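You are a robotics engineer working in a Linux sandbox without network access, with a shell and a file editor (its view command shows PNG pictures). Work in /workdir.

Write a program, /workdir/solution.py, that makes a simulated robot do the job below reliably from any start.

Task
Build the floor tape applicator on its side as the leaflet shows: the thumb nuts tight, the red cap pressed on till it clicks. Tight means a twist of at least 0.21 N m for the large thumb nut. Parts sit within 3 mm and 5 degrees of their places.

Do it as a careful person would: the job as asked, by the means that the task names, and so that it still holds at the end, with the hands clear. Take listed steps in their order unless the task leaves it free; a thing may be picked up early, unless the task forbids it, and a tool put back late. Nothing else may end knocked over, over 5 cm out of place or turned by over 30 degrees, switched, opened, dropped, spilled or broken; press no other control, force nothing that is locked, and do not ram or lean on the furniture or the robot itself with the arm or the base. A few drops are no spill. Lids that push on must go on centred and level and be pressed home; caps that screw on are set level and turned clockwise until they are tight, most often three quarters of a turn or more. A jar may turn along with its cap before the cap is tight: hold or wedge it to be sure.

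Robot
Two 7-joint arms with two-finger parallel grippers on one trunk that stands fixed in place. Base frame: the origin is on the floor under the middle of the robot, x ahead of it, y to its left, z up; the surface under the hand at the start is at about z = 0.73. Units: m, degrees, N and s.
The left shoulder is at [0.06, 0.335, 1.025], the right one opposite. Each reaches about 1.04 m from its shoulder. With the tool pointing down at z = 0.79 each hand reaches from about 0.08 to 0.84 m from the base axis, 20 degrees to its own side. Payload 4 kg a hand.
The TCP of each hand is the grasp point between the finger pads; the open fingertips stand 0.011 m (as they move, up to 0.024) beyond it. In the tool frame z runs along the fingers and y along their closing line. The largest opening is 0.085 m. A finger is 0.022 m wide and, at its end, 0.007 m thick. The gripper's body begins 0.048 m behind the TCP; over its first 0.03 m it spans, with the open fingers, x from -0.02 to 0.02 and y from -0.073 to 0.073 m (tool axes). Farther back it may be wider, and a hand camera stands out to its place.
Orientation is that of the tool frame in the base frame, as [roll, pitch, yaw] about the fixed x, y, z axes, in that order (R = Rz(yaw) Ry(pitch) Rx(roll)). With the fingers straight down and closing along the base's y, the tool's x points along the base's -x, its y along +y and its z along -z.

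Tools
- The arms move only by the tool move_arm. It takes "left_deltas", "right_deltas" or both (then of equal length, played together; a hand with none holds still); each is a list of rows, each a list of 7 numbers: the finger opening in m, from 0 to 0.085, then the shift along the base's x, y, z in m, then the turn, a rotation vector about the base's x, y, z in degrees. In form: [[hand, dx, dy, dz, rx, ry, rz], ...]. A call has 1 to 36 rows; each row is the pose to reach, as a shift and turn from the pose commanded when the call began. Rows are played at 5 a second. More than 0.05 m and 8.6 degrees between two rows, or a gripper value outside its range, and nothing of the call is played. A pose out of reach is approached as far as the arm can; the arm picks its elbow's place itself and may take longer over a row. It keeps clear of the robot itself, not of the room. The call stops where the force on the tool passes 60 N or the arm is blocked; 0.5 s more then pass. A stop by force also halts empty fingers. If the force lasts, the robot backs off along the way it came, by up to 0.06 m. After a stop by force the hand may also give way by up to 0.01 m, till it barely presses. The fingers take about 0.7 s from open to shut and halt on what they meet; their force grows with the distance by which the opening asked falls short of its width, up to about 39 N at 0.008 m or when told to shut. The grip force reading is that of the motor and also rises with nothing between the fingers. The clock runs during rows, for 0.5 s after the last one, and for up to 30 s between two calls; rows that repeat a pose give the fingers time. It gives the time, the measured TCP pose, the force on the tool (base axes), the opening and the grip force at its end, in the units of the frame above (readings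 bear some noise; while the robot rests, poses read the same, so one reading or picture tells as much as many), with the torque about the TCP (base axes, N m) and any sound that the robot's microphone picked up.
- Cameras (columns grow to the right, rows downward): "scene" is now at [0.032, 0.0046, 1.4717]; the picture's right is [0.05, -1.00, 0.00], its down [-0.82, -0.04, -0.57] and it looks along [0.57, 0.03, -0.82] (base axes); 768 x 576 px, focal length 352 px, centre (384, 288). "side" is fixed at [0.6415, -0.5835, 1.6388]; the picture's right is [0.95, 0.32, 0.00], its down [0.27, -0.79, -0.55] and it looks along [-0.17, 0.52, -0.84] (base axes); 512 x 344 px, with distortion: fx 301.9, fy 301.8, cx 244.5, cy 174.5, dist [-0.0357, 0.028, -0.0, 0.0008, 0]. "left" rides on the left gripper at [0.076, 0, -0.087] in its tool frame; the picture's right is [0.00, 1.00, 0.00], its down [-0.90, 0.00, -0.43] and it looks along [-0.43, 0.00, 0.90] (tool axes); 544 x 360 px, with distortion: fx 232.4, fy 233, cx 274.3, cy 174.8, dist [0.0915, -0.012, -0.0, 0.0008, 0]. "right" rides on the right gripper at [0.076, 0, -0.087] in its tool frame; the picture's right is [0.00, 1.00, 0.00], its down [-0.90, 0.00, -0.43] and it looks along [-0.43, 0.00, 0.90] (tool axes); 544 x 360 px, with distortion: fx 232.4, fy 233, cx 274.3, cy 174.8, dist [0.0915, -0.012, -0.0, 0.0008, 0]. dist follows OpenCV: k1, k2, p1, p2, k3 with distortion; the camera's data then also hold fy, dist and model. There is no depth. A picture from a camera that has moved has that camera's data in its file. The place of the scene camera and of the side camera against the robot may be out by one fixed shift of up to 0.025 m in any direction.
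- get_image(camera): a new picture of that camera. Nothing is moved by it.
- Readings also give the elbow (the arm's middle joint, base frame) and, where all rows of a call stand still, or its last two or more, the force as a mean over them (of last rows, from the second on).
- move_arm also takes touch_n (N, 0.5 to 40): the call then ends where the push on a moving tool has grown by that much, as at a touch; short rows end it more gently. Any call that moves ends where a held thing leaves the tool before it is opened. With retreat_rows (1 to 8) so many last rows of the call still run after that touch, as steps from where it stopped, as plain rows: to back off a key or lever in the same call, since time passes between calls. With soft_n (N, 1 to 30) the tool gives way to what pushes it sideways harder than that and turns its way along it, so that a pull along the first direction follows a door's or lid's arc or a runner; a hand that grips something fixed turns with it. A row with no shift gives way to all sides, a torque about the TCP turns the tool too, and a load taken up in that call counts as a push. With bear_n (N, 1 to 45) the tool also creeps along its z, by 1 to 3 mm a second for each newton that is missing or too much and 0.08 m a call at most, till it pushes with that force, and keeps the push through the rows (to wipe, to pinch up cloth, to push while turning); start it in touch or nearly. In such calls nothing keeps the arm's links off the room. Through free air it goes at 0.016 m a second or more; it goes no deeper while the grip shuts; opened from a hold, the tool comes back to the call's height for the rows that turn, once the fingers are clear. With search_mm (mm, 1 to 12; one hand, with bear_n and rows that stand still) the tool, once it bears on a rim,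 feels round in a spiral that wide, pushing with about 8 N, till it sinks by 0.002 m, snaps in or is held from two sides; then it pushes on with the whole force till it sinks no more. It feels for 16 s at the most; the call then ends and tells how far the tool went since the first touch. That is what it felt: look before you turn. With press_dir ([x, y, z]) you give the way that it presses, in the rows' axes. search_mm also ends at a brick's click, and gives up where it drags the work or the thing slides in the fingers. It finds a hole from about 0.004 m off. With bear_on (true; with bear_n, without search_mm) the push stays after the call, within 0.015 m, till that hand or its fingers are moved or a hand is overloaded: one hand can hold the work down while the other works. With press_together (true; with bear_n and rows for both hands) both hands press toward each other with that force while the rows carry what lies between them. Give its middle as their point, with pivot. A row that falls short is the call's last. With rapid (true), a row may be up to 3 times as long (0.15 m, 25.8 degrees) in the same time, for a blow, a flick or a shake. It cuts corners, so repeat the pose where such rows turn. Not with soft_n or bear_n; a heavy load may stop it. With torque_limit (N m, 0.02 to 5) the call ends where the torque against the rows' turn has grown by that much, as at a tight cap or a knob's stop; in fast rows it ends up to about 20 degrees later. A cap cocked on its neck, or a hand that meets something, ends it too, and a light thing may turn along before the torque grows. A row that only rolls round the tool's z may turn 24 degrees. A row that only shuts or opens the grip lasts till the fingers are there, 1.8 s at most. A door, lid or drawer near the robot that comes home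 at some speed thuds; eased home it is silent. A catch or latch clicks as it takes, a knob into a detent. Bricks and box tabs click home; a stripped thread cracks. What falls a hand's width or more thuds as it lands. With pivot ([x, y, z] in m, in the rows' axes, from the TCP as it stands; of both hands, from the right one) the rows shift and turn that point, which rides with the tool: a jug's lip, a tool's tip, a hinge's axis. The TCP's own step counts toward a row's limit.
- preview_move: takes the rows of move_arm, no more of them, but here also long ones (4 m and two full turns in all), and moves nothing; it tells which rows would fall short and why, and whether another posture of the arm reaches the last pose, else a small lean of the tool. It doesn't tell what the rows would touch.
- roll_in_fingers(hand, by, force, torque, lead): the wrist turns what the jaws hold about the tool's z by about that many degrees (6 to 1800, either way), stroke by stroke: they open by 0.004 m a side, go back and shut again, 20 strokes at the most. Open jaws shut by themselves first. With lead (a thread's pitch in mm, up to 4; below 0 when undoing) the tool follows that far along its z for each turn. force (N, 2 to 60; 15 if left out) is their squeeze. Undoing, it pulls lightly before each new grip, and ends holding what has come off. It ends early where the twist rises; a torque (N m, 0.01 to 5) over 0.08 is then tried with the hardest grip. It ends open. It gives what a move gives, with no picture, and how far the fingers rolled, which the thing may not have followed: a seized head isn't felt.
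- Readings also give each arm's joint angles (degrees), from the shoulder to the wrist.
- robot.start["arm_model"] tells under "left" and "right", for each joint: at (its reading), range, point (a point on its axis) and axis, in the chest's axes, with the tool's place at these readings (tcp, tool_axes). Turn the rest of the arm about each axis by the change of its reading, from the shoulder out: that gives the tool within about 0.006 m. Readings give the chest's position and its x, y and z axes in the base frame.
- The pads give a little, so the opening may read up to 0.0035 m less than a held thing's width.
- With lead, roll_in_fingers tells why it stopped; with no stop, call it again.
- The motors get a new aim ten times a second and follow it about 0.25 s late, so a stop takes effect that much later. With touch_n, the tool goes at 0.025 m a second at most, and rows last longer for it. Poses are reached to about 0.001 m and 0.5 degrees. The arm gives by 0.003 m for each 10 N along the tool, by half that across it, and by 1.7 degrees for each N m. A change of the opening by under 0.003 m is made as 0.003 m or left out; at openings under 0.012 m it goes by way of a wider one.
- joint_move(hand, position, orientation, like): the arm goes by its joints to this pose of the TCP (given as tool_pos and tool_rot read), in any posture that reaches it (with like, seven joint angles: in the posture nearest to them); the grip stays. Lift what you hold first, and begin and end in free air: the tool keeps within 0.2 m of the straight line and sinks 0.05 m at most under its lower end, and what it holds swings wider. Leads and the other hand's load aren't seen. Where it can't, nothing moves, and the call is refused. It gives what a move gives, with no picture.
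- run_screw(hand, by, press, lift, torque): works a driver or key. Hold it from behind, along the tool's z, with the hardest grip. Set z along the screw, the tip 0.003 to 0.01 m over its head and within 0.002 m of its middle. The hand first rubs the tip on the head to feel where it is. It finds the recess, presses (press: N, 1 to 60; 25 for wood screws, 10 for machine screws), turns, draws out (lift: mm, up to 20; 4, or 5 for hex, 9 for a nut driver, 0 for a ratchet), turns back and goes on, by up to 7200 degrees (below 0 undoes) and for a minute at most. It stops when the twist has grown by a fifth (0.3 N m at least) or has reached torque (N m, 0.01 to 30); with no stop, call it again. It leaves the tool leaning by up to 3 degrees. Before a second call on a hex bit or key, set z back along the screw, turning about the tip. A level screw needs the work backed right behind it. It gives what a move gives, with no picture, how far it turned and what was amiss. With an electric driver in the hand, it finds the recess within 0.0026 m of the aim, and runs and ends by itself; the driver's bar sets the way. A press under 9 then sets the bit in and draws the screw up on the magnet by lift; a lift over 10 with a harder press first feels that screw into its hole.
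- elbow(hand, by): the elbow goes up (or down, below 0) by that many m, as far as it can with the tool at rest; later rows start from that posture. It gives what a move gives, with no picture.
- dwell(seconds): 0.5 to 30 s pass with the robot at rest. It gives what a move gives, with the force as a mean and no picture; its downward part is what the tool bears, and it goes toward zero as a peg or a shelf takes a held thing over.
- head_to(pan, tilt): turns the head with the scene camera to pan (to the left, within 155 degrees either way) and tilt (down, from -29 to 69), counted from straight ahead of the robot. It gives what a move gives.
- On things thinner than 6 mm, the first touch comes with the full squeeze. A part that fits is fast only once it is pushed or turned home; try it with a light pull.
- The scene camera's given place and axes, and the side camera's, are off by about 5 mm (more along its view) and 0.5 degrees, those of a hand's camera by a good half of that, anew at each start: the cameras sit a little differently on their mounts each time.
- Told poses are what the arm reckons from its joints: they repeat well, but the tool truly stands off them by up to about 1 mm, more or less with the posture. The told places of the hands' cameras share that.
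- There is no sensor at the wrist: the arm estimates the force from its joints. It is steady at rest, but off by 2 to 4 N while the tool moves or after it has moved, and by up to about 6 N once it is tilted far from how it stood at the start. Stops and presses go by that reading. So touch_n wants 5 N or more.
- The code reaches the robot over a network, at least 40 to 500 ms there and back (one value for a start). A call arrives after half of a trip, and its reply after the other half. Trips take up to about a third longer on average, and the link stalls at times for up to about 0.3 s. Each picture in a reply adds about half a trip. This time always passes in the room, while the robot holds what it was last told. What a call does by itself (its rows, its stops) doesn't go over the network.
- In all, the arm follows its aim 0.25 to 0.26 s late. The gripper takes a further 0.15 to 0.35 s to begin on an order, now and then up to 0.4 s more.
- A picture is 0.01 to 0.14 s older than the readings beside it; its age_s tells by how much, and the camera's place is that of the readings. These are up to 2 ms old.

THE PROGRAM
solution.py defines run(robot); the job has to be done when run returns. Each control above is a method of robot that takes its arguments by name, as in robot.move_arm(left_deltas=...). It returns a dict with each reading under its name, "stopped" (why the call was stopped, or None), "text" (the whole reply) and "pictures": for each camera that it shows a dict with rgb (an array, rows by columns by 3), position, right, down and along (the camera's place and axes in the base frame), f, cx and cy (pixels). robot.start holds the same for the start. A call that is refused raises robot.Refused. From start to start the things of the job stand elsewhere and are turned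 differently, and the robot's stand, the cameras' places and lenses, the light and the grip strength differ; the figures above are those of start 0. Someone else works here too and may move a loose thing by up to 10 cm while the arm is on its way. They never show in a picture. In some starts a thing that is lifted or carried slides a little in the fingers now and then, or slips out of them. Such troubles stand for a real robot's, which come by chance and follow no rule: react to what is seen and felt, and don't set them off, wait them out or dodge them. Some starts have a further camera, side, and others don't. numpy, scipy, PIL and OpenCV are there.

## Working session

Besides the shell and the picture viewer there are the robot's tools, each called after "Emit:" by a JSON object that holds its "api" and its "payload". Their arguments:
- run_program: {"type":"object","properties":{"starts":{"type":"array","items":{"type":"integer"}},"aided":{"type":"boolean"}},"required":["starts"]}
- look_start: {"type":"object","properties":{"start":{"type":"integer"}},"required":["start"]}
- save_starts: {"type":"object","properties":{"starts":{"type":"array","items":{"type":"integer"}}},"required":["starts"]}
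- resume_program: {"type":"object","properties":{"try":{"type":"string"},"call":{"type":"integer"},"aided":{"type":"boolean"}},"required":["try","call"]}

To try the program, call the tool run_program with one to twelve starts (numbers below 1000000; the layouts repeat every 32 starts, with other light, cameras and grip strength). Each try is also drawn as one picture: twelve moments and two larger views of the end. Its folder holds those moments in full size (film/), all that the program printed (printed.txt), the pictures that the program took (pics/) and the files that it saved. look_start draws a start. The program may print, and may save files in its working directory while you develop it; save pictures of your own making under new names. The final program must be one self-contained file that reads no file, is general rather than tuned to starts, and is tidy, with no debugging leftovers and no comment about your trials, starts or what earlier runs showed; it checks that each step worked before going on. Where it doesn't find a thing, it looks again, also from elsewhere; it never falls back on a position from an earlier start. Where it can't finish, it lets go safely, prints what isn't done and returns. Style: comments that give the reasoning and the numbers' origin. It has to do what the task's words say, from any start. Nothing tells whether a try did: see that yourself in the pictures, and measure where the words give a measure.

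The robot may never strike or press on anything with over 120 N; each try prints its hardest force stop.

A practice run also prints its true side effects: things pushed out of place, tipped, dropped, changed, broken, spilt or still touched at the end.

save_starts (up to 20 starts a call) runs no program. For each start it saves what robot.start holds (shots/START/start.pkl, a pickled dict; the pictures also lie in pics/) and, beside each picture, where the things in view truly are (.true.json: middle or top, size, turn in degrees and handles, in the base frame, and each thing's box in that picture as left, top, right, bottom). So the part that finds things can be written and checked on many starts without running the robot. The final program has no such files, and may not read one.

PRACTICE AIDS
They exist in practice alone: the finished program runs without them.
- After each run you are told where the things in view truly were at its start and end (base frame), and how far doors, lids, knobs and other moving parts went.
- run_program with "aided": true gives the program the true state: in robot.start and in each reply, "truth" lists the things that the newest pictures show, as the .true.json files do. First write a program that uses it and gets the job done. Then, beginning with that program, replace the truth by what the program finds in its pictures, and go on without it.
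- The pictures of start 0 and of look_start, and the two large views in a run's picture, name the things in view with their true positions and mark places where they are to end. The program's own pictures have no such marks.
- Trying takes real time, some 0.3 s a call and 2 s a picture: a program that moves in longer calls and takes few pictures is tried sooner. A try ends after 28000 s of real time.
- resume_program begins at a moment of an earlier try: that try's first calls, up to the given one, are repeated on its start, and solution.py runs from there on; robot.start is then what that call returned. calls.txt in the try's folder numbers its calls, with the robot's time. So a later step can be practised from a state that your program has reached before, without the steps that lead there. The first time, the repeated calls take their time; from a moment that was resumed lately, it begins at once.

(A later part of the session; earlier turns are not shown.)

```bash
cd /workdir; python3 -c "
import pickle
for s in range(16):
    d=pickle.load(open(f'shots/{s}/start.pkl','rb'))
    print(s,[(c,p['rgb'].shape[:2],p['f'],p.get('dist',[0])[0]) for c,p in d['pictures'].items()])
"
cat > lib0.py <<'E'
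import numpy as np, cv2, pickle, time
from scipy.spatial.transform import Rotation as Rot

DOWN = np.diag([-1.0, 1.0, -1.0])
def Rz(a): return Rot.from_euler('z', a, degrees=True).as_matrix()
def Ry(a): return Rot.from_euler('y', a, degrees=True).as_matrix()
def Rx(a): return Rot.from_euler('x', a, degrees=True).as_matrix()

class Bot:
    def __init__(s, robot):
        s.r = robot; s.last = robot.start
        s.grip = {h: min(0.085, robot.start[h + '_finger_gap']) for h in ('left', 'right')}
    def pos(s, h): return np.array(s.last[h + '_tool_pos'])
    def rot(s, h): return Rot.from_euler('xyz', s.last[h + '_tool_rot'], degrees=True).as_matrix()
    def call(s, name, **k):
        r = getattr(s.r, name)(**k)
        if 'left_tool_pos' in r: s.last = r
        return r
    def move(s, h, p=None, R=None, g=None, step=0.04, hold=0, **k):
        p0, R0 = s.pos(h), s.rot(h)
        d = np.zeros(3) if p is None else np.array(p) - p0
        w = np.zeros(3) if R is None else Rot.from_matrix(R @ R0.T).as_rotvec(degrees=True)
        if g is not None: s.grip[h] = g
        n = int(max(1, np.ceil(np.linalg.norm(d) / step), np.ceil(np.linalg.norm(w) / 8)))
        rows = [[s.grip[h], *(d * i / n), *(w * i / n)] for i in range(1, n + 1)]
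        rows += [rows[-1]] * hold
        r = s.call('move_arm', **{h + '_deltas': [[float(x) for x in q] for q in rows]}, **k)
        if r['stopped']: print('stopped', r['stopped'])
        return r
    def pic(s, c):
        r = s.call('get_image', camera=c)
        return r['pictures'][c]
E
cat lib0.py > solution.py; cat >> solution.py <<'E'
def run(robot):
    b = Bot(robot)
    r = b.move('left', [0.45, 0.35, 1.05])
    print(r['text']); print(list(r.keys()), list(r.get('pictures', {})))
    for y in (-0.05, 0.04, -0.14):
      for x, z in ((0.62, 0.95), (0.70, 0.95), (0.68,0.88)):
        r = b.move('right', [x, y, z], Ry(-30) @ DOWN)
        p = b.pic('right')
        print(p['position'], p['along'])
    r = b.call('get_image', camera='scene'); print(r['text'])
E
```

```text
0 [('scene', (576, 768), 351.7, 0), ('right', (360, 544), 232.4, np.float64(0.0915)), ('left', (360, 544), 232.4, np.float64(0.0915)), ('side', (344, 512), 301.9, np.float64(-0.0357))]
1 [('scene', (576, 768), 350.0, 0), ('right', (360, 544), 232.4, np.float64(0.0915)), ('left', (360, 544), 232.4, np.float64(0.0915)), ('side', (344, 512), 337.7, np.float64(-0.0357))]
2 [('scene', (576, 768), 361.6, 0), ('right', (360, 544), 232.4, np.float64(0.0915)), ('left', (360, 544), 232.4, np.float64(0.0915)), ('side', (344, 512), 374.1, np.float64(-0.0357))]
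3 [('scene', (576, 768), 398.3, 0), ('right', (360, 544), 232.4, np.float64(0.0915)), ('left', (360, 544), 232.4, np.float64(0.0915)), ('side', (344, 512), 458.9, np.float64(-0.0357))]
4 [('scene', (576, 768), 297.1, 0), ('right', (360, 544), 232.4, np.float64(0.0915)), ('left', (360, 544), 232.4, np.float64(0.0915)), ('side', (344, 512), 406.0, np.float64(-0.0357))]
5 [('scene', (576, 768), 318.1, 0), ('right', (360, 544), 232.4, np.float64(0.0915)), ('left', (360, 544), 232.4, np.float64(0.0915)), ('side', (344, 512), 363.7, np.float64(-0.0357))]
6 [('scene', (576, 768), 332.2, 0), ('right', (360, 544), 232.4, np.float64(0.0915)), ('left', (360, 544), 232.4, np.float64(0.0915)), ('side', (344, 512), 440.5, np.float64(-0.0357))]
7 [('scene', (576, 768), 297.8, 0), ('right', (360, 544), 232.4, np.float64(0.0915)), ('left', (360, 544), 232.4, np.float64(0.0915)), ('side', (344, 512), 358.7, np.float64(-0.0357))]
8 [('scene', (576, 768), 309.3, 0), ('right', (360, 544), 232.4, np.float64(0.0915)), ('left', (360, 544), 232.4, np.float64(0.0915)), ('side', (344, 512), 458.9, np.float64(-0.0357))]
9 [('scene', (576, 768), 305.2, 0), ('right', (360, 544), 232.4, np.float64(0.0915)), ('left', (360, 544), 232.4, np.float64(0.0915)), ('side', (344, 512), 311.8, np.float64(-0.0357))]
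10 [('scene', (576, 768), 371.4, 0), ('right', (360, 544), 232.4, np.float64(0.0915)), ('left', (360, 544), 232.4, np.float64(0.0915)), ('side', (344, 512), 448.7, np.float64(-0.0357))]
11 [('scene', (576, 768), 299.2, 0), ('right', (360, 544), 232.4, np.float64(0.0915)), ('left', (360, 544), 232.4, np.float64(0.0915)), ('side', (344, 512), 374.1, np.float64(-0.0357))]
12 [('scene', (576, 768), 315.8, 0), ('right', (360, 544), 232.4, np.float64(0.0915)), ('left', (360, 544), 232.4, np.float64(0.0915)), ('side', (344, 512), 458.9, np.float64(-0.0357))]
13 [('scene', (576, 768), 392.4, 0), ('right', (360, 544), 232.4, np.float64(0.0915)), ('left', (360, 544), 232.4, np.float64(0.0915)), ('side', (344, 512), 363.9, np.float64(-0.0357))]
14 [('scene', (576, 768), 325.1, 0), ('right', (360, 544), 232.4, np.float64(0.0915)), ('left', (360, 544), 232.4, np.float64(0.0915)), ('side', (344, 512), 412.0, np.float64(-0.0357))]
15 [('scene', (576, 768), 330.2, 0), ('right', (360, 544), 232.4, np.float64(0.0915)), ('left', (360, 544), 232.4, np.float64(0.0915)), ('side', (344, 512), 325.2, np.float64(-0.0357))]
```

Emit:
{"api": "run_program", "payload": {"starts": [0], "aided": true}}

```text
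start 0: the program ran to its end; ended at 27 s after 20 calls; force stops 0; side effects: none; picture: runs/002_start0/film.png
truly, at the start (base frame, m): applicator wheel middle [0.72, 0.432, 0.743], turned -86.0 degrees; applicator wheel middle [0.682, 0.314, 0.748], turned -172.0 degrees; axle spacer middle [0.686, 0.247, 0.761], turned -58.0 degrees; pressure roller middle [0.442, -0.18, 0.777], turned 92.0 degrees; guide roller middle [0.381, -0.235, 0.777], turned 75.0 degrees; spool disc middle [0.578, -0.23, 0.75], turned -90.0 degrees; blue court tape roll middle [0.425, -0.363, 0.765], turned -4.0 degrees; spool hub middle [0.625, -0.384, 0.765], turned 79.0 degrees; applicator handle middle [0.573, 0.364, 0.777], turned -90.0 degrees; side frame middle [0.446, 0.345, 0.752], turned -90.0 degrees; steel washer middle [0.668, 0.005, 0.749], turned -90.0 degrees; steel washer middle [0.668, -0.05, 0.749], turned -90.0 degrees; steel washer middle [0.668, -0.105, 0.749], turned -90.0 degrees; large thumb nut middle [0.605, 0.039, 0.747], turned 105.0 degrees; large thumb nut middle [0.656, -0.215, 0.747], turned 109.0 degrees; large thumb nut middle [0.668, -0.301, 0.747], turned -90.0 degrees
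truly, at the end (base frame, m): applicator wheel middle [0.72, 0.432, 0.743], turned -86.0 degrees; applicator wheel middle [0.682, 0.314, 0.748], turned -172.0 degrees; axle spacer middle [0.686, 0.247, 0.761], turned -58.0 degrees; pressure roller middle [0.442, -0.18, 0.777], turned 92.0 degrees; guide roller middle [0.381, -0.235, 0.777], turned 75.0 degrees; spool disc middle [0.578, -0.23, 0.75], turned -90.0 degrees; blue court tape roll middle [0.425, -0.363, 0.765], turned -4.0 degrees; spool hub middle [0.625, -0.384, 0.765], turned 79.0 degrees; applicator handle middle [0.573, 0.364, 0.777], turned -90.0 degrees; side frame middle [0.446, 0.345, 0.752], turned -90.0 degrees; steel washer middle [0.668, 0.005, 0.749], turned -90.0 degrees; steel washer middle [0.668, -0.05, 0.749], turned -90.0 degrees; steel washer middle [0.668, -0.105, 0.749], turned -90.0 degrees; large thumb nut middle [0.605, 0.039, 0.747], turned 105.0 degrees; large thumb nut middle [0.656, -0.215, 0.747], turned 109.0 degrees; large thumb nut middle [0.668, -0.301, 0.747], turned -90.0 degrees
time: 2.7
left_tool_pos: [0.4499, 0.3494, 1.05]
left_tool_rot: [-180.0, 0.0, -180.0]
left_wrist_force: [1.0, 0.4, 0.8]
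left_wrist_torque: [-0.12, 0.17, 0.09]
left_finger_gap: 0.0852
left_grip_force: 0.2
left_joint angles: [-33.6, 15.7, -39.9, 91.4, 10.3, 76.7, 172.3]
left_elbow: [0.1479, 0.3959, 1.4309]
right_tool_pos: [0.4163, -0.1952, 1.0773]
right_tool_rot: [179.9, 0.1, 180.0]
right_wrist_force: [0.4, -0.8, -0.2]
right_wrist_torque: [0.02, 0.04, 0.1]
right_finger_gap: 0.0852
right_grip_force: 0.1
right_joint angles: [-18.7, 15.5, -51.2, 88.7, 12.1, 81.5, 146.7]
right_elbow: [0.1601, -0.3719, 1.432]
left joints allow a turn about the tool's z of: [50.0, -360.0]
chest position: [-0.0001, 0.0, 1.0247]
chest axes: [[1.0, 0.0, 0.0], [0.0, 1.0, 0.0], [0.0, 0.0, 1.0]]
head pan, tilt: [3.0, 55.2]
['stopped', 'text', 'time', 'left_tool_pos', 'left_tool_rot', 'left_wrist_force', 'left_wrist_torque', 'left_finger_gap', 'left_grip_force', 'left_joint angles', 'left_elbow', 'right_tool_pos', 'right_tool_rot', 'right_wrist_force', 'right_wrist_torque', 'right_finger_gap', 'right_grip_force', 'right_joint angles', 'right_elbow', "left joints allow a turn about the tool's z of", 'chest position', 'chest axes', 'head pan, tilt', 'truth', 'pictures'] []
[ 0.5108 -0.05    0.9866] [ 0.8252 -0.0035 -0.5649]
[ 0.5904 -0.0496  0.9879] [ 0.8253 -0.0031 -0.5647]
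[ 0.5705 -0.0493  0.9161] [ 0.8231 -0.0011 -0.568 ]
[0.5115 0.0391 0.9866] [ 8.229e-01 -6.000e-04 -5.682e-01]
[0.5908 0.0409 0.987 ] [ 0.8241 -0.0037 -0.5666]
[0.5712 0.0404 0.9164] [ 0.824  -0.0038 -0.5665]
[ 0.5099 -0.1401  0.986 ] [ 8.267e-01 -8.000e-04 -5.626e-01]
[ 0.5919 -0.1392  0.9869] [ 0.821  -0.0074 -0.5709]
[ 0.5695 -0.1407  0.9162] [ 0.8272  0.0031 -0.5619]
taken
```

```bash
cd /workdir; ls -R runs/002_start0; cat runs/002_start0/calls.txt; python3 -c "
from PIL import Image
import glob
fs=sorted(glob.glob('runs/002_start0/pics/*right.png'))[-9:]
W=Image.new('RGB',(3*544,3*360))
for i,f in enumerate(fs): W.paste(Image.open(f).rotate(180),(i%3*544,i//3*360))
W.save('v/a.png')
"
```

```text
runs/002_start0:
calls.txt
film
film.png
pics
printed.txt
solution.py

runs/002_start0/film:
00_0s.png
01_6s.png
02_6s.png
03_11s.png
04_11s.png
05_18s.png
06_18s.png
07_23s.png
08_23s.png
09_26s.png
10_26s.png
11_27s.png

runs/002_start0/pics:
000_left.json
000_left.png
000_right.json
000_right.png
000_scene.json
000_scene.png
000_side.json
000_side.png
004_right.json
004_right.png
006_right.json
006_right.png
008_right.json
008_right.png
011_right.json
011_right.png
013_right.json
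013_right.png
016_right.json
016_right.png
018_right.json
018_right.png
021_right.json
021_right.png
023_right.json
023_right.png
024_scene.json
024_scene.png
1 2.7 s move_arm
2 6.0 s move_arm
3 6.4 s get_image
4 8.9 s move_arm
5 9.3 s get_image
6 10.9 s move_arm
7 11.3 s get_image
8 13.2 s move_arm
9 13.7 s get_image
10 15.4 s move_arm
11 15.8 s get_image
12 18.1 s move_arm
13 18.6 s get_image
14 20.9 s move_arm
15 21.3 s get_image
16 23.2 s move_arm
17 23.7 s get_image
18 25.2 s move_arm
19 25.6 s get_image
20 26.2 s get_image
```

View /workdir/v/a.png

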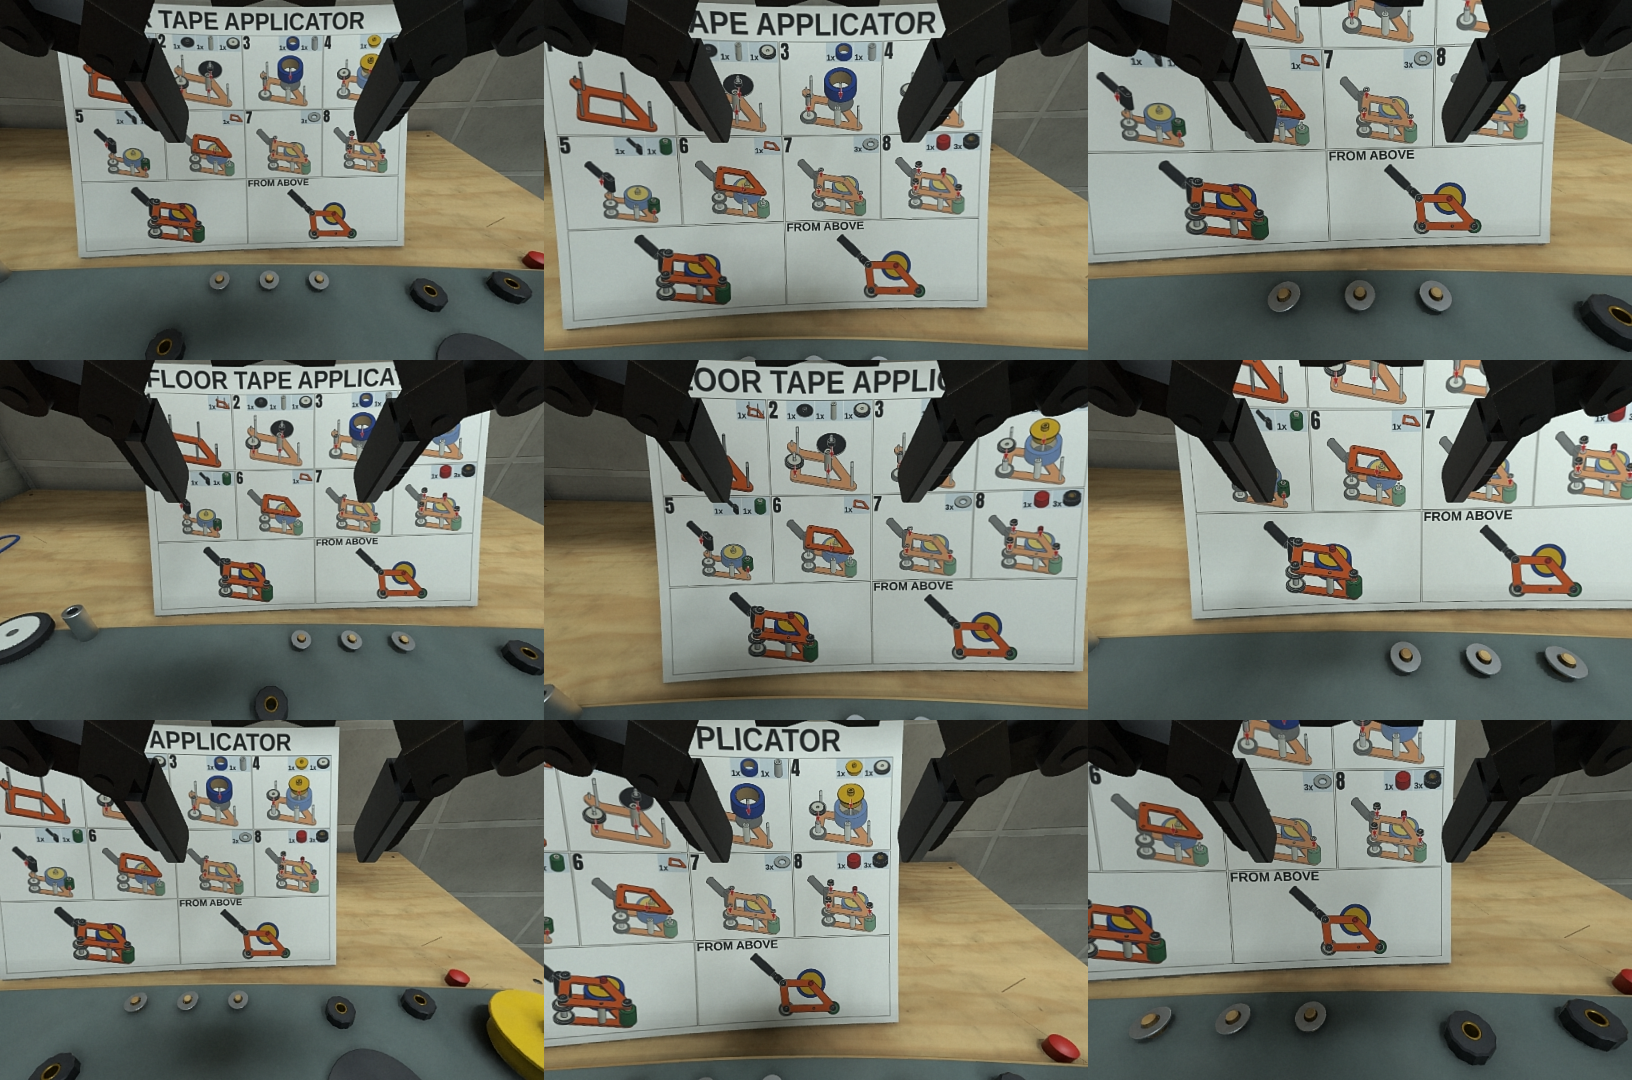

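View /workdir/runs/002_start0/film.png

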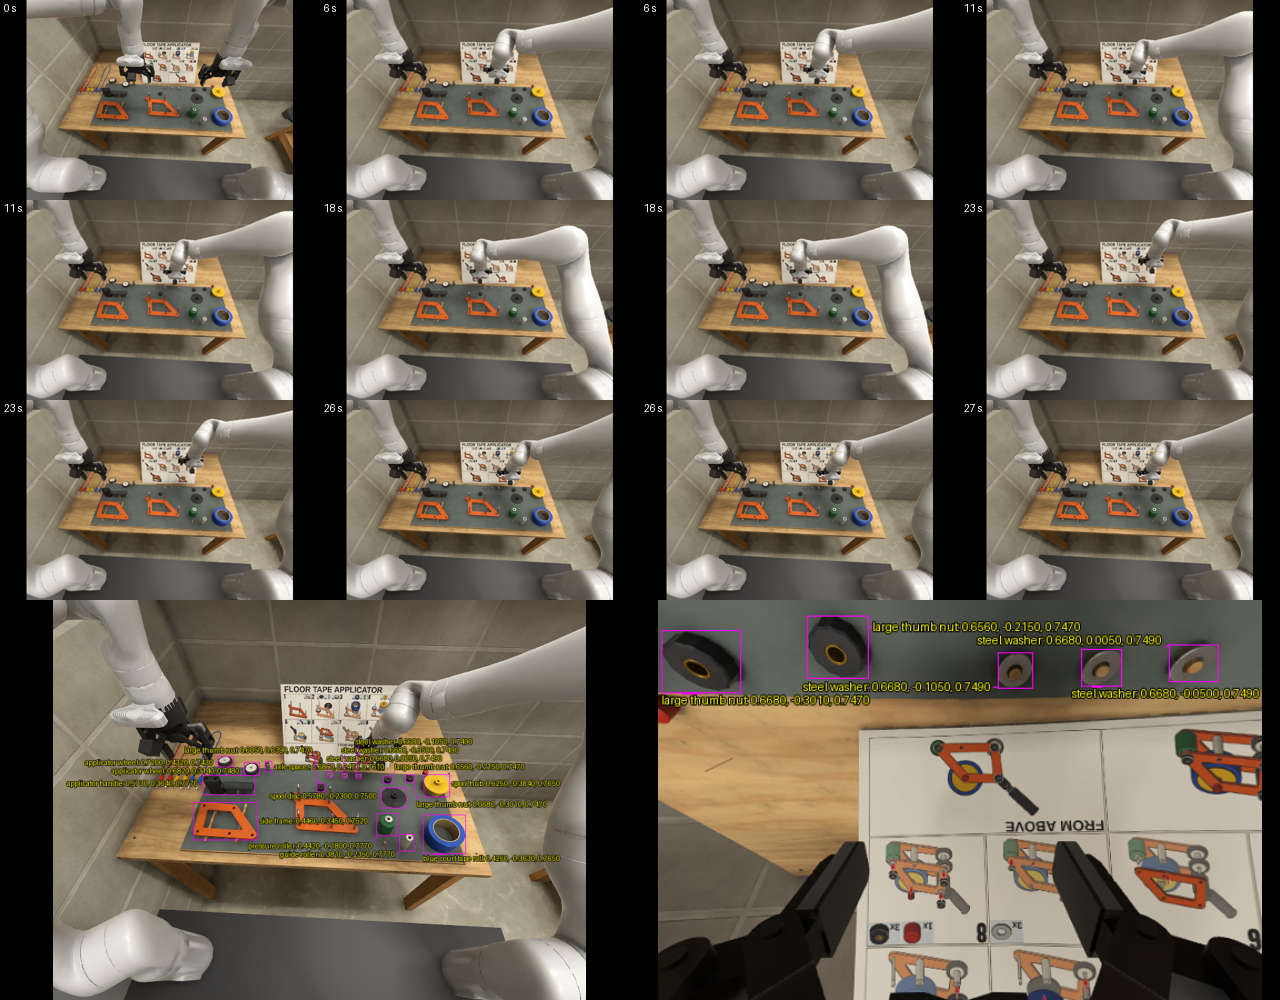

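```bash
cd /workdir; cat lib0.py > solution.py; cat >> solution.py <<'E'
def run(robot):
    b = Bot(robot)
    r = b.move('left', [0.45, 0.40, 1.05])
    # tool level-ish so that the camera comes near the sheet
    for x, z in ((0.80, 1.03), (0.775, 0.945), (0.75, 0.865)):
      for y in (0.10, 0.0, -0.10, -0.2):
        r = b.move('right', [x-0.03, y, z], Ry(-30) @ DOWN, touch_n=8) if 0 else b.move('right', [x-0.02, y, z], Ry(-30) @ DOWN)
        p = b.pic('right')
        print(p['position'], p['along'], r['right_wrist_force'])
E
python3 - <<'E'
import json,numpy as np,cv2
# triangulate leaflet corners
def cam(n):
    return json.load(open(f'/workdir/runs/002_start0/pics/{n}_right.json'))
def ray(c,u,v):
    K=np.array([[c['f'],0,c['cx']],[0,c['fy'],c['cy']],[0,0,1]])
    x,y=cv2.undistortPoints(np.array([[[u,v]]],float),K,np.array(c['dist']))[0,0]
    d=x*np.array(c['right'])+y*np.array(c['down'])+np.array(c['along']); return np.array(c['position']),d/np.linalg.norm(d)
def tri(rs):
    A=sum(np.eye(3)-np.outer(d,d) for o,d in rs); b=sum((np.eye(3)-np.outer(d,d))@o for o,d in rs); return np.linalg.solve(A,b)
f=lambda u,v:(543-u,359-v)
print(tri([ray(cam('004'),*f(79,257)),ray(cam('011'),*f(155,614-360))]))
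print(tri([ray(cam('004'),*f(404,246)),ray(cam('011'),*f(478,605-360)),ray(cam('018'),*f(336,964-720))]))
print(tri([ray(cam('004'),*f(246,35)),ray(cam('011'),*f(313,395-360)),ray(cam('018'),*f(167,754-720))]))
E
```

```text
[0.71435268 0.18608618 0.73743053]
[ 0.72897238 -0.23215358  0.73869716]
[ 0.85700176 -0.01863474  0.96976062]
```

```bash
cd /workdir; cat lib0.py > solution.py; cat >> solution.py <<'E'
def run(robot):
    b = Bot(robot)
    r = b.move('left', [0.45, 0.40, 1.05])
    for z in (1.0, 0.92, 0.835):
      x = 0.72 + (z-0.738)*0.58 - 0.05
      for y in (0.125, 0.03, -0.07, -0.17):
        r = b.move('right', [x, y, z], Ry(-30) @ DOWN)
        p = b.pic('right')
        print(p['position'], p['along'], r['right_wrist_force'])
      r = b.move('right', [x-0.04, 0.125, z], Ry(-30) @ DOWN)
E
```

```text
(no output)
```

Emit:
{"api": "run_program", "payload": {"starts": [0]}}

```text
start 0: the program ran to its end; ended at 44 s after 28 calls; force stops 0; side effects: none; picture: runs/003_start0/film.png
truly, at the start (base frame, m): applicator wheel middle [0.72, 0.432, 0.743], turned -86.0 degrees; applicator wheel middle [0.682, 0.314, 0.748], turned -172.0 degrees; axle spacer middle [0.686, 0.247, 0.761], turned -58.0 degrees; pressure roller middle [0.442, -0.18, 0.777], turned 92.0 degrees; guide roller middle [0.381, -0.235, 0.777], turned 75.0 degrees; spool disc middle [0.578, -0.23, 0.75], turned -90.0 degrees; blue court tape roll middle [0.425, -0.363, 0.765], turned -4.0 degrees; spool hub middle [0.625, -0.384, 0.765], turned 79.0 degrees; applicator handle middle [0.573, 0.364, 0.777], turned -90.0 degrees; side frame middle [0.446, 0.345, 0.752], turned -90.0 degrees; steel washer middle [0.668, 0.005, 0.749], turned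 -90.0 degrees; steel washer middle [0.668, -0.05, 0.749], turned -90.0 degrees; steel washer middle [0.668, -0.105, 0.749], turned -90.0 degrees; large thumb nut middle [0.605, 0.039, 0.747], turned 105.0 degrees; large thumb nut middle [0.656, -0.215, 0.747], turned 109.0 degrees; large thumb nut middle [0.668, -0.301, 0.747], turned -90.0 degrees
truly, at the end (base frame, m): applicator wheel middle [0.72, 0.432, 0.743], turned -86.0 degrees; applicator wheel middle [0.682, 0.314, 0.748], turned -172.0 degrees; axle spacer middle [0.686, 0.247, 0.761], turned -58.0 degrees; pressure roller middle [0.442, -0.18, 0.777], turned 92.0 degrees; guide roller middle [0.381, -0.235, 0.777], turned 75.0 degrees; spool disc middle [0.578, -0.23, 0.75], turned -90.0 degrees; blue court tape roll middle [0.425, -0.363, 0.765], turned -4.0 degrees; spool hub middle [0.625, -0.384, 0.765], turned 79.0 degrees; applicator handle middle [0.573, 0.364, 0.777], turned -90.0 degrees; side frame middle [0.446, 0.345, 0.752], turned -90.0 degrees; steel washer middle [0.668, 0.005, 0.749], turned -90.0 degrees; steel washer middle [0.668, -0.05, 0.749], turned -90.0 degrees; steel washer middle [0.668, -0.105, 0.749], turned -90.0 degrees; large thumb nut middle [0.605, 0.039, 0.747], turned 105.0 degrees; large thumb nut middle [0.656, -0.215, 0.747], turned 109.0 degrees; large thumb nut middle [0.668, -0.301, 0.747], turned -90.0 degrees
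[0.6421 0.066  1.0596] [ 7.693e-01  2.000e-04 -6.389e-01] [-0.5, 0.8, -0.9]
[0.6706 0.0486 1.0483] [ 0.7972  0.002  -0.6037] [-1.8, 0.4, -0.6]
[ 0.7139 -0.0697  1.0365] [ 0.825  -0.0014 -0.5651] [-1.4, -0.3, -1.1]
[ 0.7132 -0.1688  1.0363] [ 0.8246 -0.0061 -0.5658] [-1.7, 1.0, 0.8]
[0.6658 0.1163 0.9645] [ 0.8262  0.0031 -0.5634] [-2.0, 0.5, 1.2]
[0.6662 0.0303 0.9569] [ 8.235e-01  8.000e-04 -5.673e-01] [-0.1, 2.1, -0.2]
[ 0.6669 -0.0696  0.9556] [ 0.8256 -0.0049 -0.5642] [-0.6, -0.1, 0.2]
[ 0.6659 -0.1695  0.9554] [ 0.8256 -0.0049 -0.5643] [-0.1, 1.2, -0.7]
[0.6168 0.1265 0.8717] [ 0.826  -0.0038 -0.5636] [-1.4, 1.8, -1.7]
[0.6167 0.0298 0.8712] [ 8.265e-01  4.000e-04 -5.629e-01] [-2.0, 0.7, -0.8]
[ 0.6176 -0.0692  0.8714] [ 0.8231 -0.0021 -0.5679] [-1.7, 0.2, -1.1]
[ 0.6164 -0.1698  0.8717] [ 0.8231 -0.0024 -0.5678] [0.5, 1.5, -0.1]
```

```bash
cd /workdir; python3 -c "
from PIL import Image
import glob
fs=sorted(glob.glob('runs/003_start0/pics/*right.png'))[-12:]
W=Image.new('RGB',(4*544,3*360))
for i,f in enumerate(fs): W.paste(Image.open(f).rotate(180),(i%4*544,i//4*360))
W.save('v/a.png')
"
```

```text
(no output)
```

View /workdir/v/a.png

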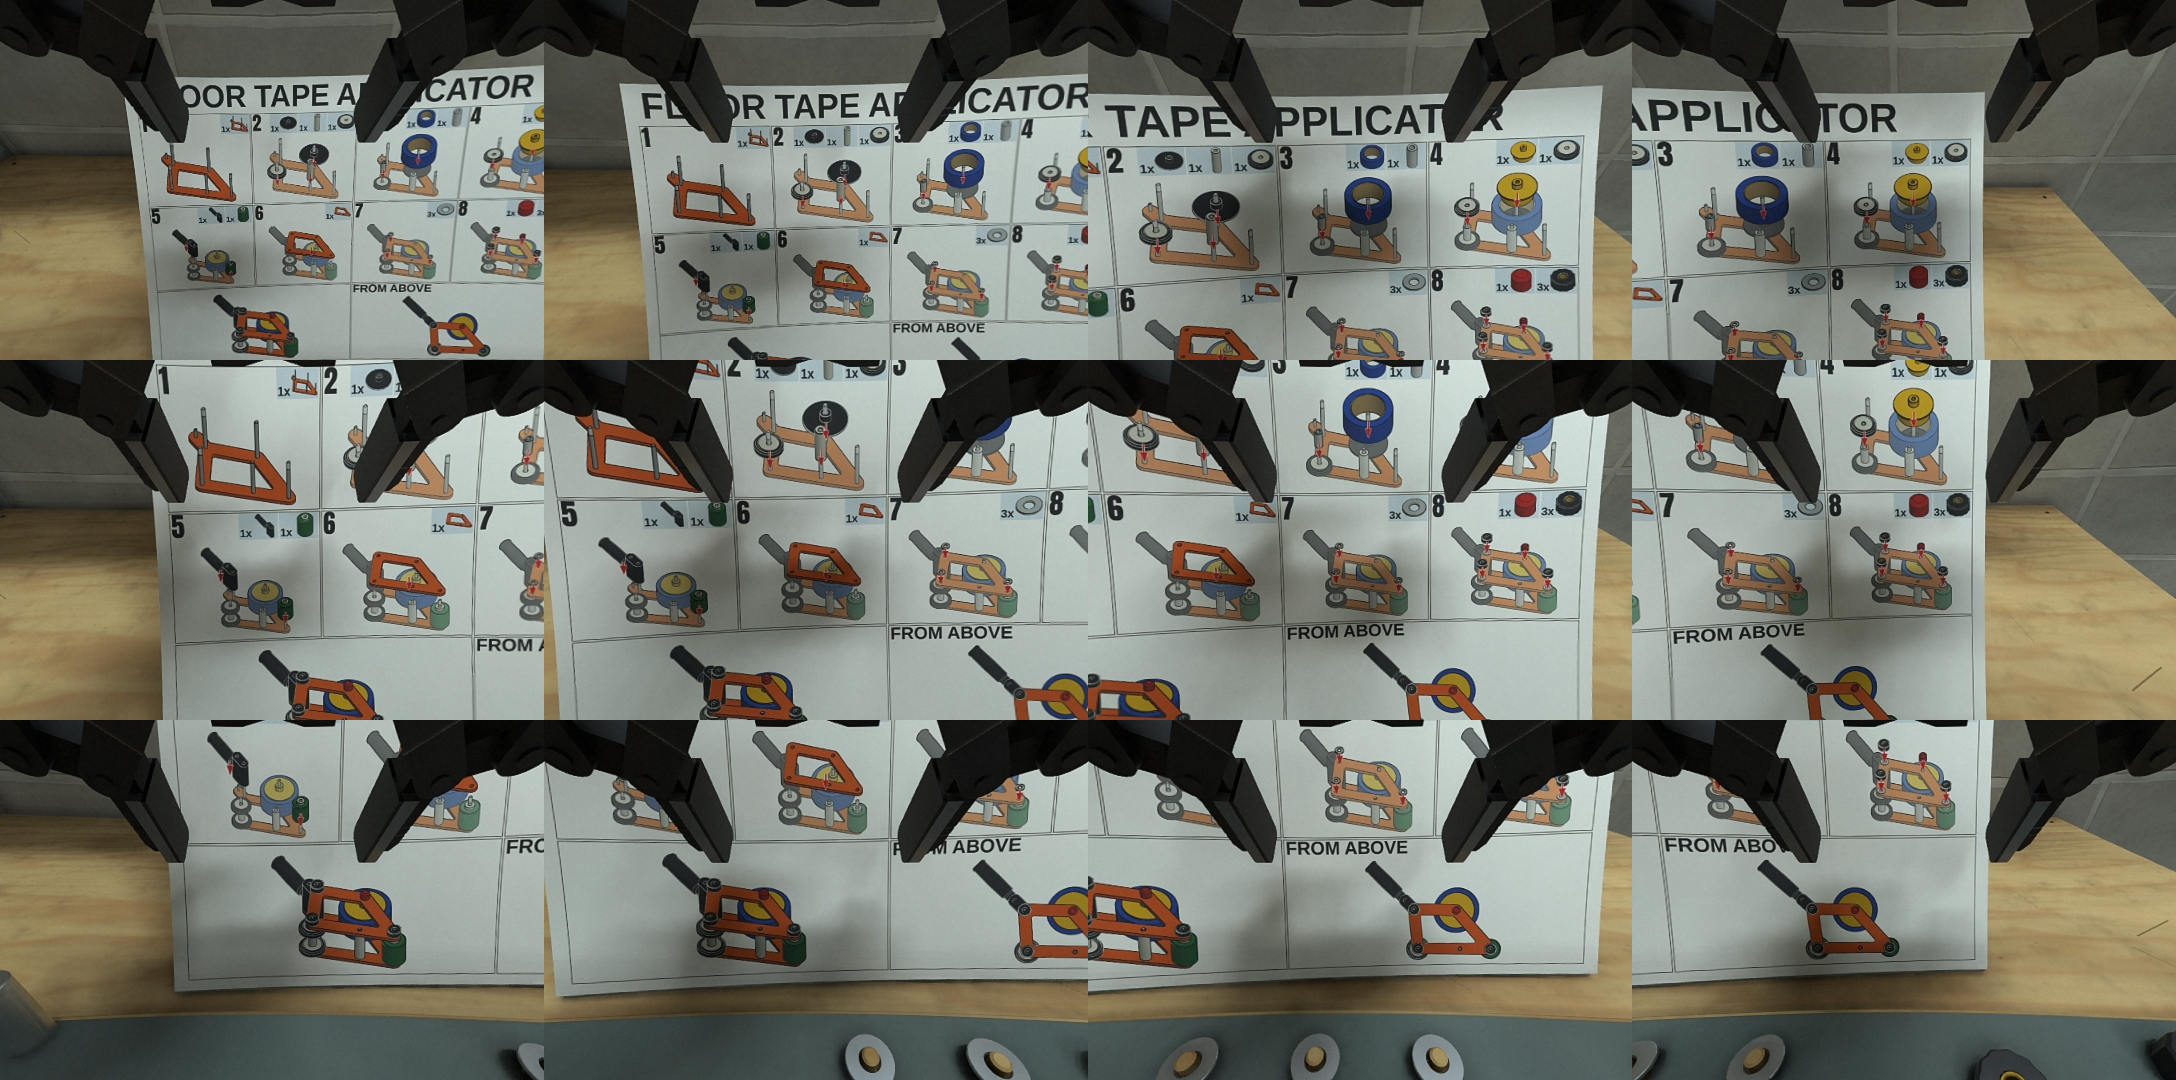

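```bash
cd /workdir; python3 -c "
from PIL import Image, ImageEnhance
A=Image.open('v/a.png')
bx=[(155,360,325,515),(1105,140,1280,280),(1275,140,1435,280),(1425,135,1590,275),(555,495,735,640),(730,490,890,630),(1280,490,1435,630),(1425,490,1590,630),(660,845,820,975),(1355,845,1515,975)]
W=Image.new('RGB',(4*500,3*440))
for i,b in enumerate(bx):
    W.paste(ImageEnhance.Brightness(A.crop(b)).enhance(1.5).resize((500,440),Image.LANCZOS),(i%4*500,i//4*440))
W.save('v/b.png')
"
```

```text
(no output)
```

View /workdir/v/b.png

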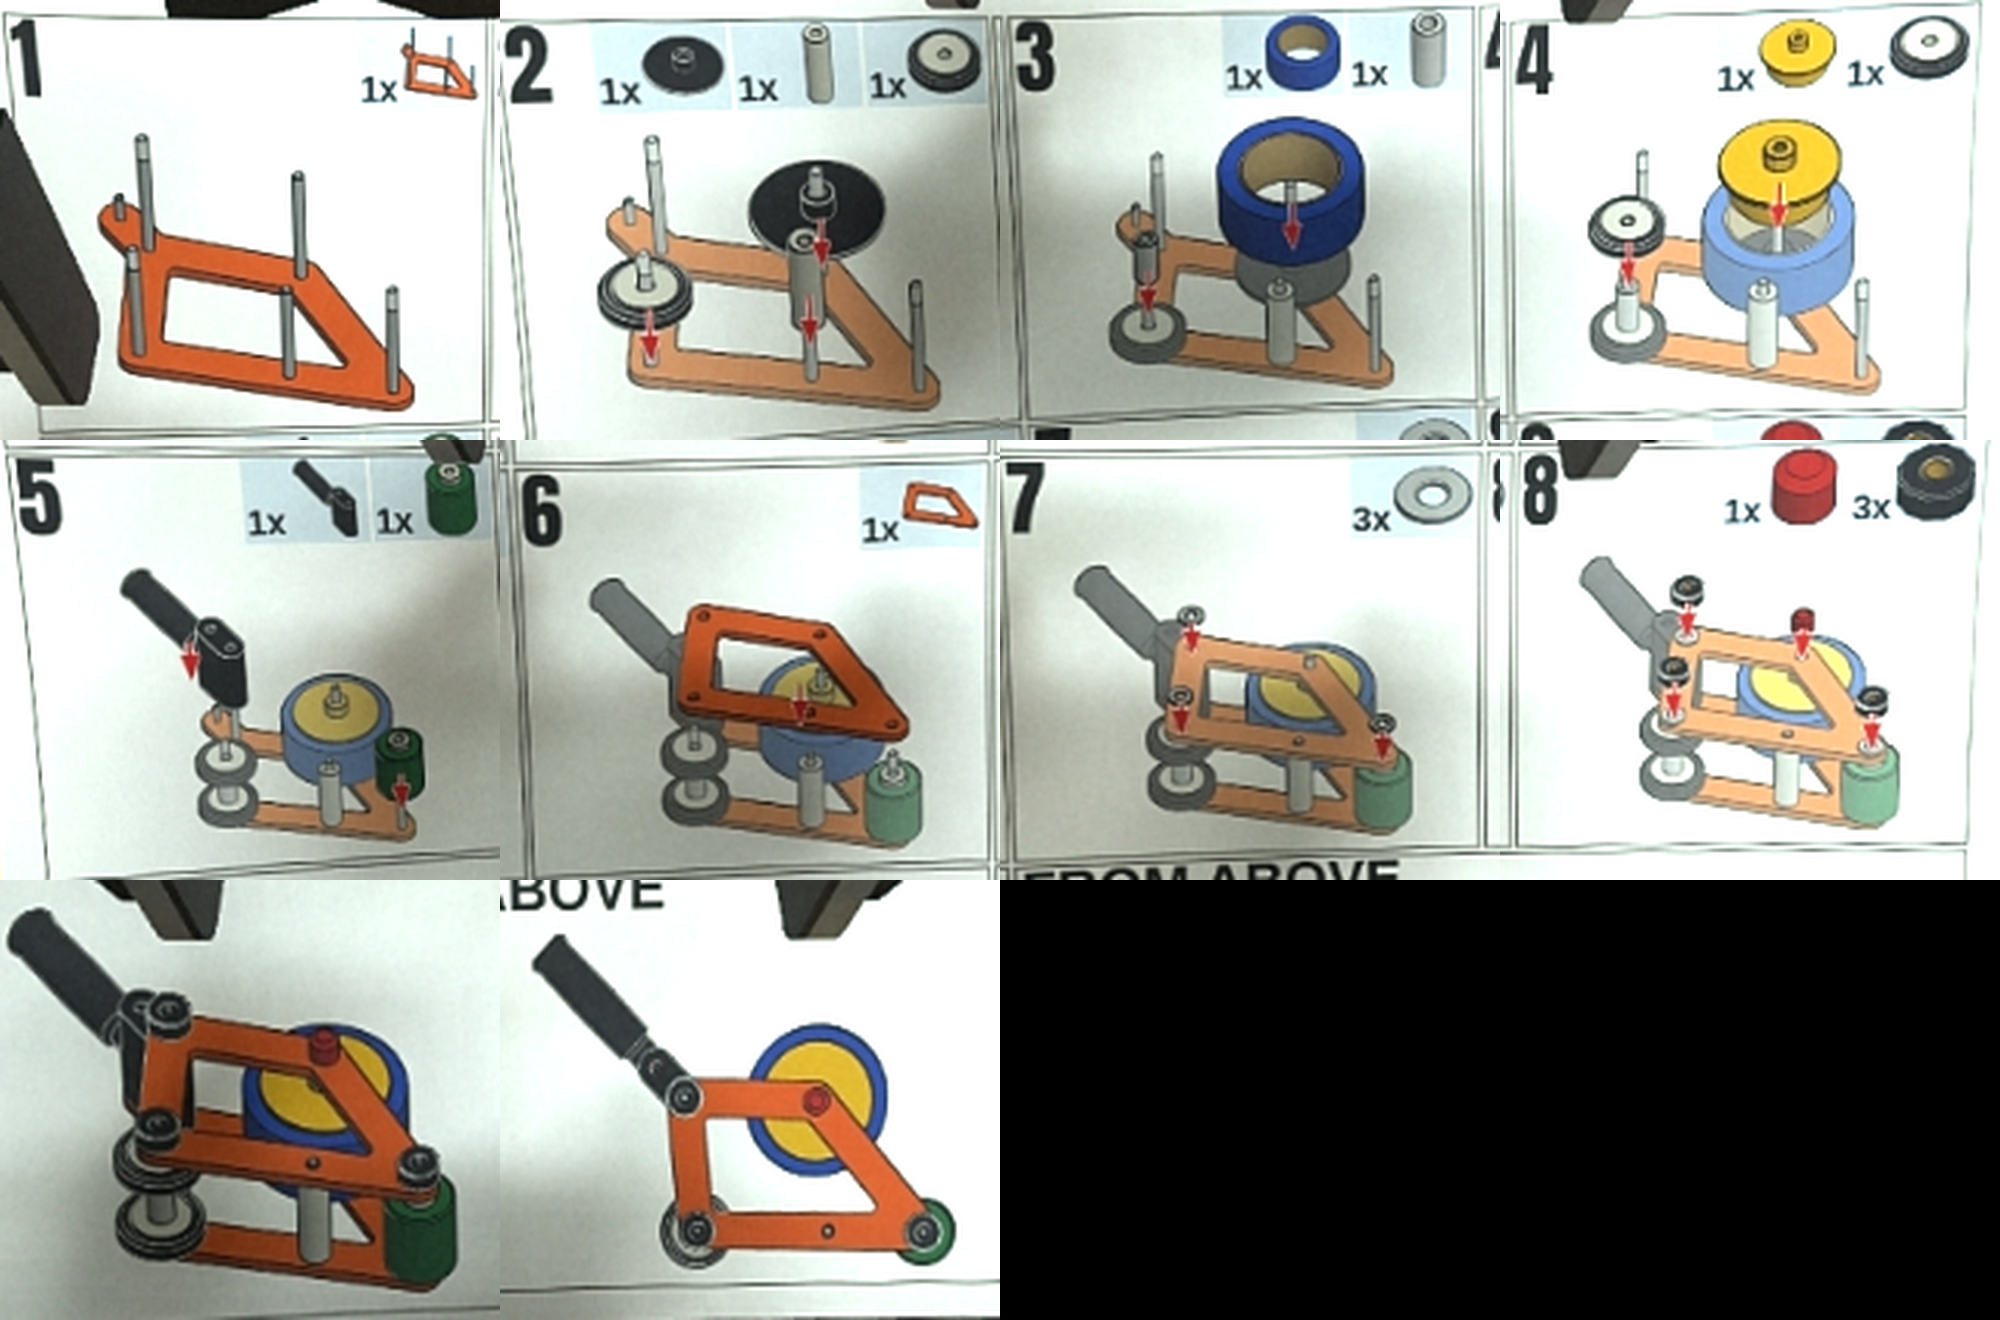

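```bash
cd /workdir; cat lib0.py > solution.py; cat >> solution.py <<'E'
def run(robot):
    b = Bot(robot)
    out = []
    def shot(h, tag):
        r = b.call('get_image', camera=h)
        out.append(dict(tag=tag, hand=h, pic=r['pictures'][h], pos=b.pos(h), rot=b.rot(h), truth=r.get('truth')))
    b.move('left', [0.45, 0.40, 1.05])
    b.move('right', [0.45, -0.2, 0.95])
    T = dict(base=(0.47, 0.03, 0.89), baseL=(0.47, 0.10, 0.88), baseR=(0.45, -0.05, 0.88), baseB=(0.55, 0.1, 0.88), press=(0.442,-0.18,0.85), guide=(0.381,-0.235,0.85), tape=(0.425,-0.363,0.85), disc=(0.578,-0.23,0.80), hub=(0.625,-0.384,0.82),
             cap=(0.68,-0.36,0.82), nut=(0.656,-0.215,0.79), wash=(0.668,-0.05,0.79))
    for k,(x,y,z) in T.items():
        b.move('right', [x+0.03,y,0.92], DOWN); b.move('right', [x+0.03,y,z], DOWN); shot('right', k)
        b.move('right', [x-0.03,y,z+0.01], DOWN); shot('right', k)
        b.move('right', [x-0.03,y,0.92], DOWN)
    b.move('right', [0.45, -0.4, 1.05])
    T = dict(frame=(0.446,0.345,0.83), handle=(0.573,0.364,0.85), wheel=(0.682,0.314,0.81), wheel2=(0.72,0.432,0.80), spacer=(0.686,0.247,0.82))
    for k,(x,y,z) in T.items():
        b.move('left', [x+0.03,y,0.92], DOWN); b.move('left', [x+0.03,y,z], DOWN); shot('left', k)
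        b.move('left', [x-0.03,y,z+0.04], DOWN); shot('left', k)
        b.move('left', [x-0.03,y,0.92], DOWN)
    pickle.dump(out, open('survey.pkl', 'wb'))
E
```

```text
(no output)
```

Emit:
{"api": "run_program", "payload": {"starts": [0], "aided": true}}

```text
start 0: the program ran to its end; ended at 154 s after 105 calls; force stops 0; side effects: none; picture: runs/004_start0/film.png
truly, at the start (base frame, m): applicator wheel middle [0.72, 0.432, 0.743], turned -86.0 degrees; applicator wheel middle [0.682, 0.314, 0.748], turned -172.0 degrees; axle spacer middle [0.686, 0.247, 0.761], turned -58.0 degrees; pressure roller middle [0.442, -0.18, 0.777], turned 92.0 degrees; guide roller middle [0.381, -0.235, 0.777], turned 75.0 degrees; spool disc middle [0.578, -0.23, 0.75], turned -90.0 degrees; blue court tape roll middle [0.425, -0.363, 0.765], turned -4.0 degrees; spool hub middle [0.625, -0.384, 0.765], turned 79.0 degrees; applicator handle middle [0.573, 0.364, 0.777], turned -90.0 degrees; side frame middle [0.446, 0.345, 0.752], turned -90.0 degrees; steel washer middle [0.668, 0.005, 0.749], turned -90.0 degrees; steel washer middle [0.668, -0.05, 0.749], turned -90.0 degrees; steel washer middle [0.668, -0.105, 0.749], turned -90.0 degrees; large thumb nut middle [0.605, 0.039, 0.747], turned 105.0 degrees; large thumb nut middle [0.656, -0.215, 0.747], turned 109.0 degrees; large thumb nut middle [0.668, -0.301, 0.747], turned -90.0 degrees
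truly, at the end (base frame, m): applicator wheel middle [0.72, 0.432, 0.743], turned -86.0 degrees; applicator wheel middle [0.682, 0.314, 0.748], turned -172.0 degrees; axle spacer middle [0.686, 0.247, 0.761], turned -58.0 degrees; pressure roller middle [0.442, -0.18, 0.777], turned 92.0 degrees; guide roller middle [0.381, -0.235, 0.777], turned 75.0 degrees; spool disc middle [0.578, -0.23, 0.75], turned -90.0 degrees; blue court tape roll middle [0.425, -0.363, 0.765], turned -4.0 degrees; spool hub middle [0.625, -0.384, 0.765], turned 79.0 degrees; applicator handle middle [0.573, 0.364, 0.777], turned -90.0 degrees; side frame middle [0.446, 0.345, 0.752], turned -90.0 degrees; steel washer middle [0.668, 0.005, 0.749], turned -90.0 degrees; steel washer middle [0.668, -0.05, 0.749], turned -90.0 degrees; steel washer middle [0.668, -0.105, 0.749], turned -90.0 degrees; large thumb nut middle [0.605, 0.039, 0.747], turned 105.0 degrees; large thumb nut middle [0.656, -0.215, 0.747], turned 109.0 degrees; large thumb nut middle [0.668, -0.301, 0.747], turned -90.0 degrees
```

```bash
cd /workdir; ls runs/004*; ls
```

```text
calls.txt
film
film.png
pics
printed.txt
solution.py
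survey.pkl
lib0.py
pics
runs
shots
solution.py
start0
tr.py
v
```

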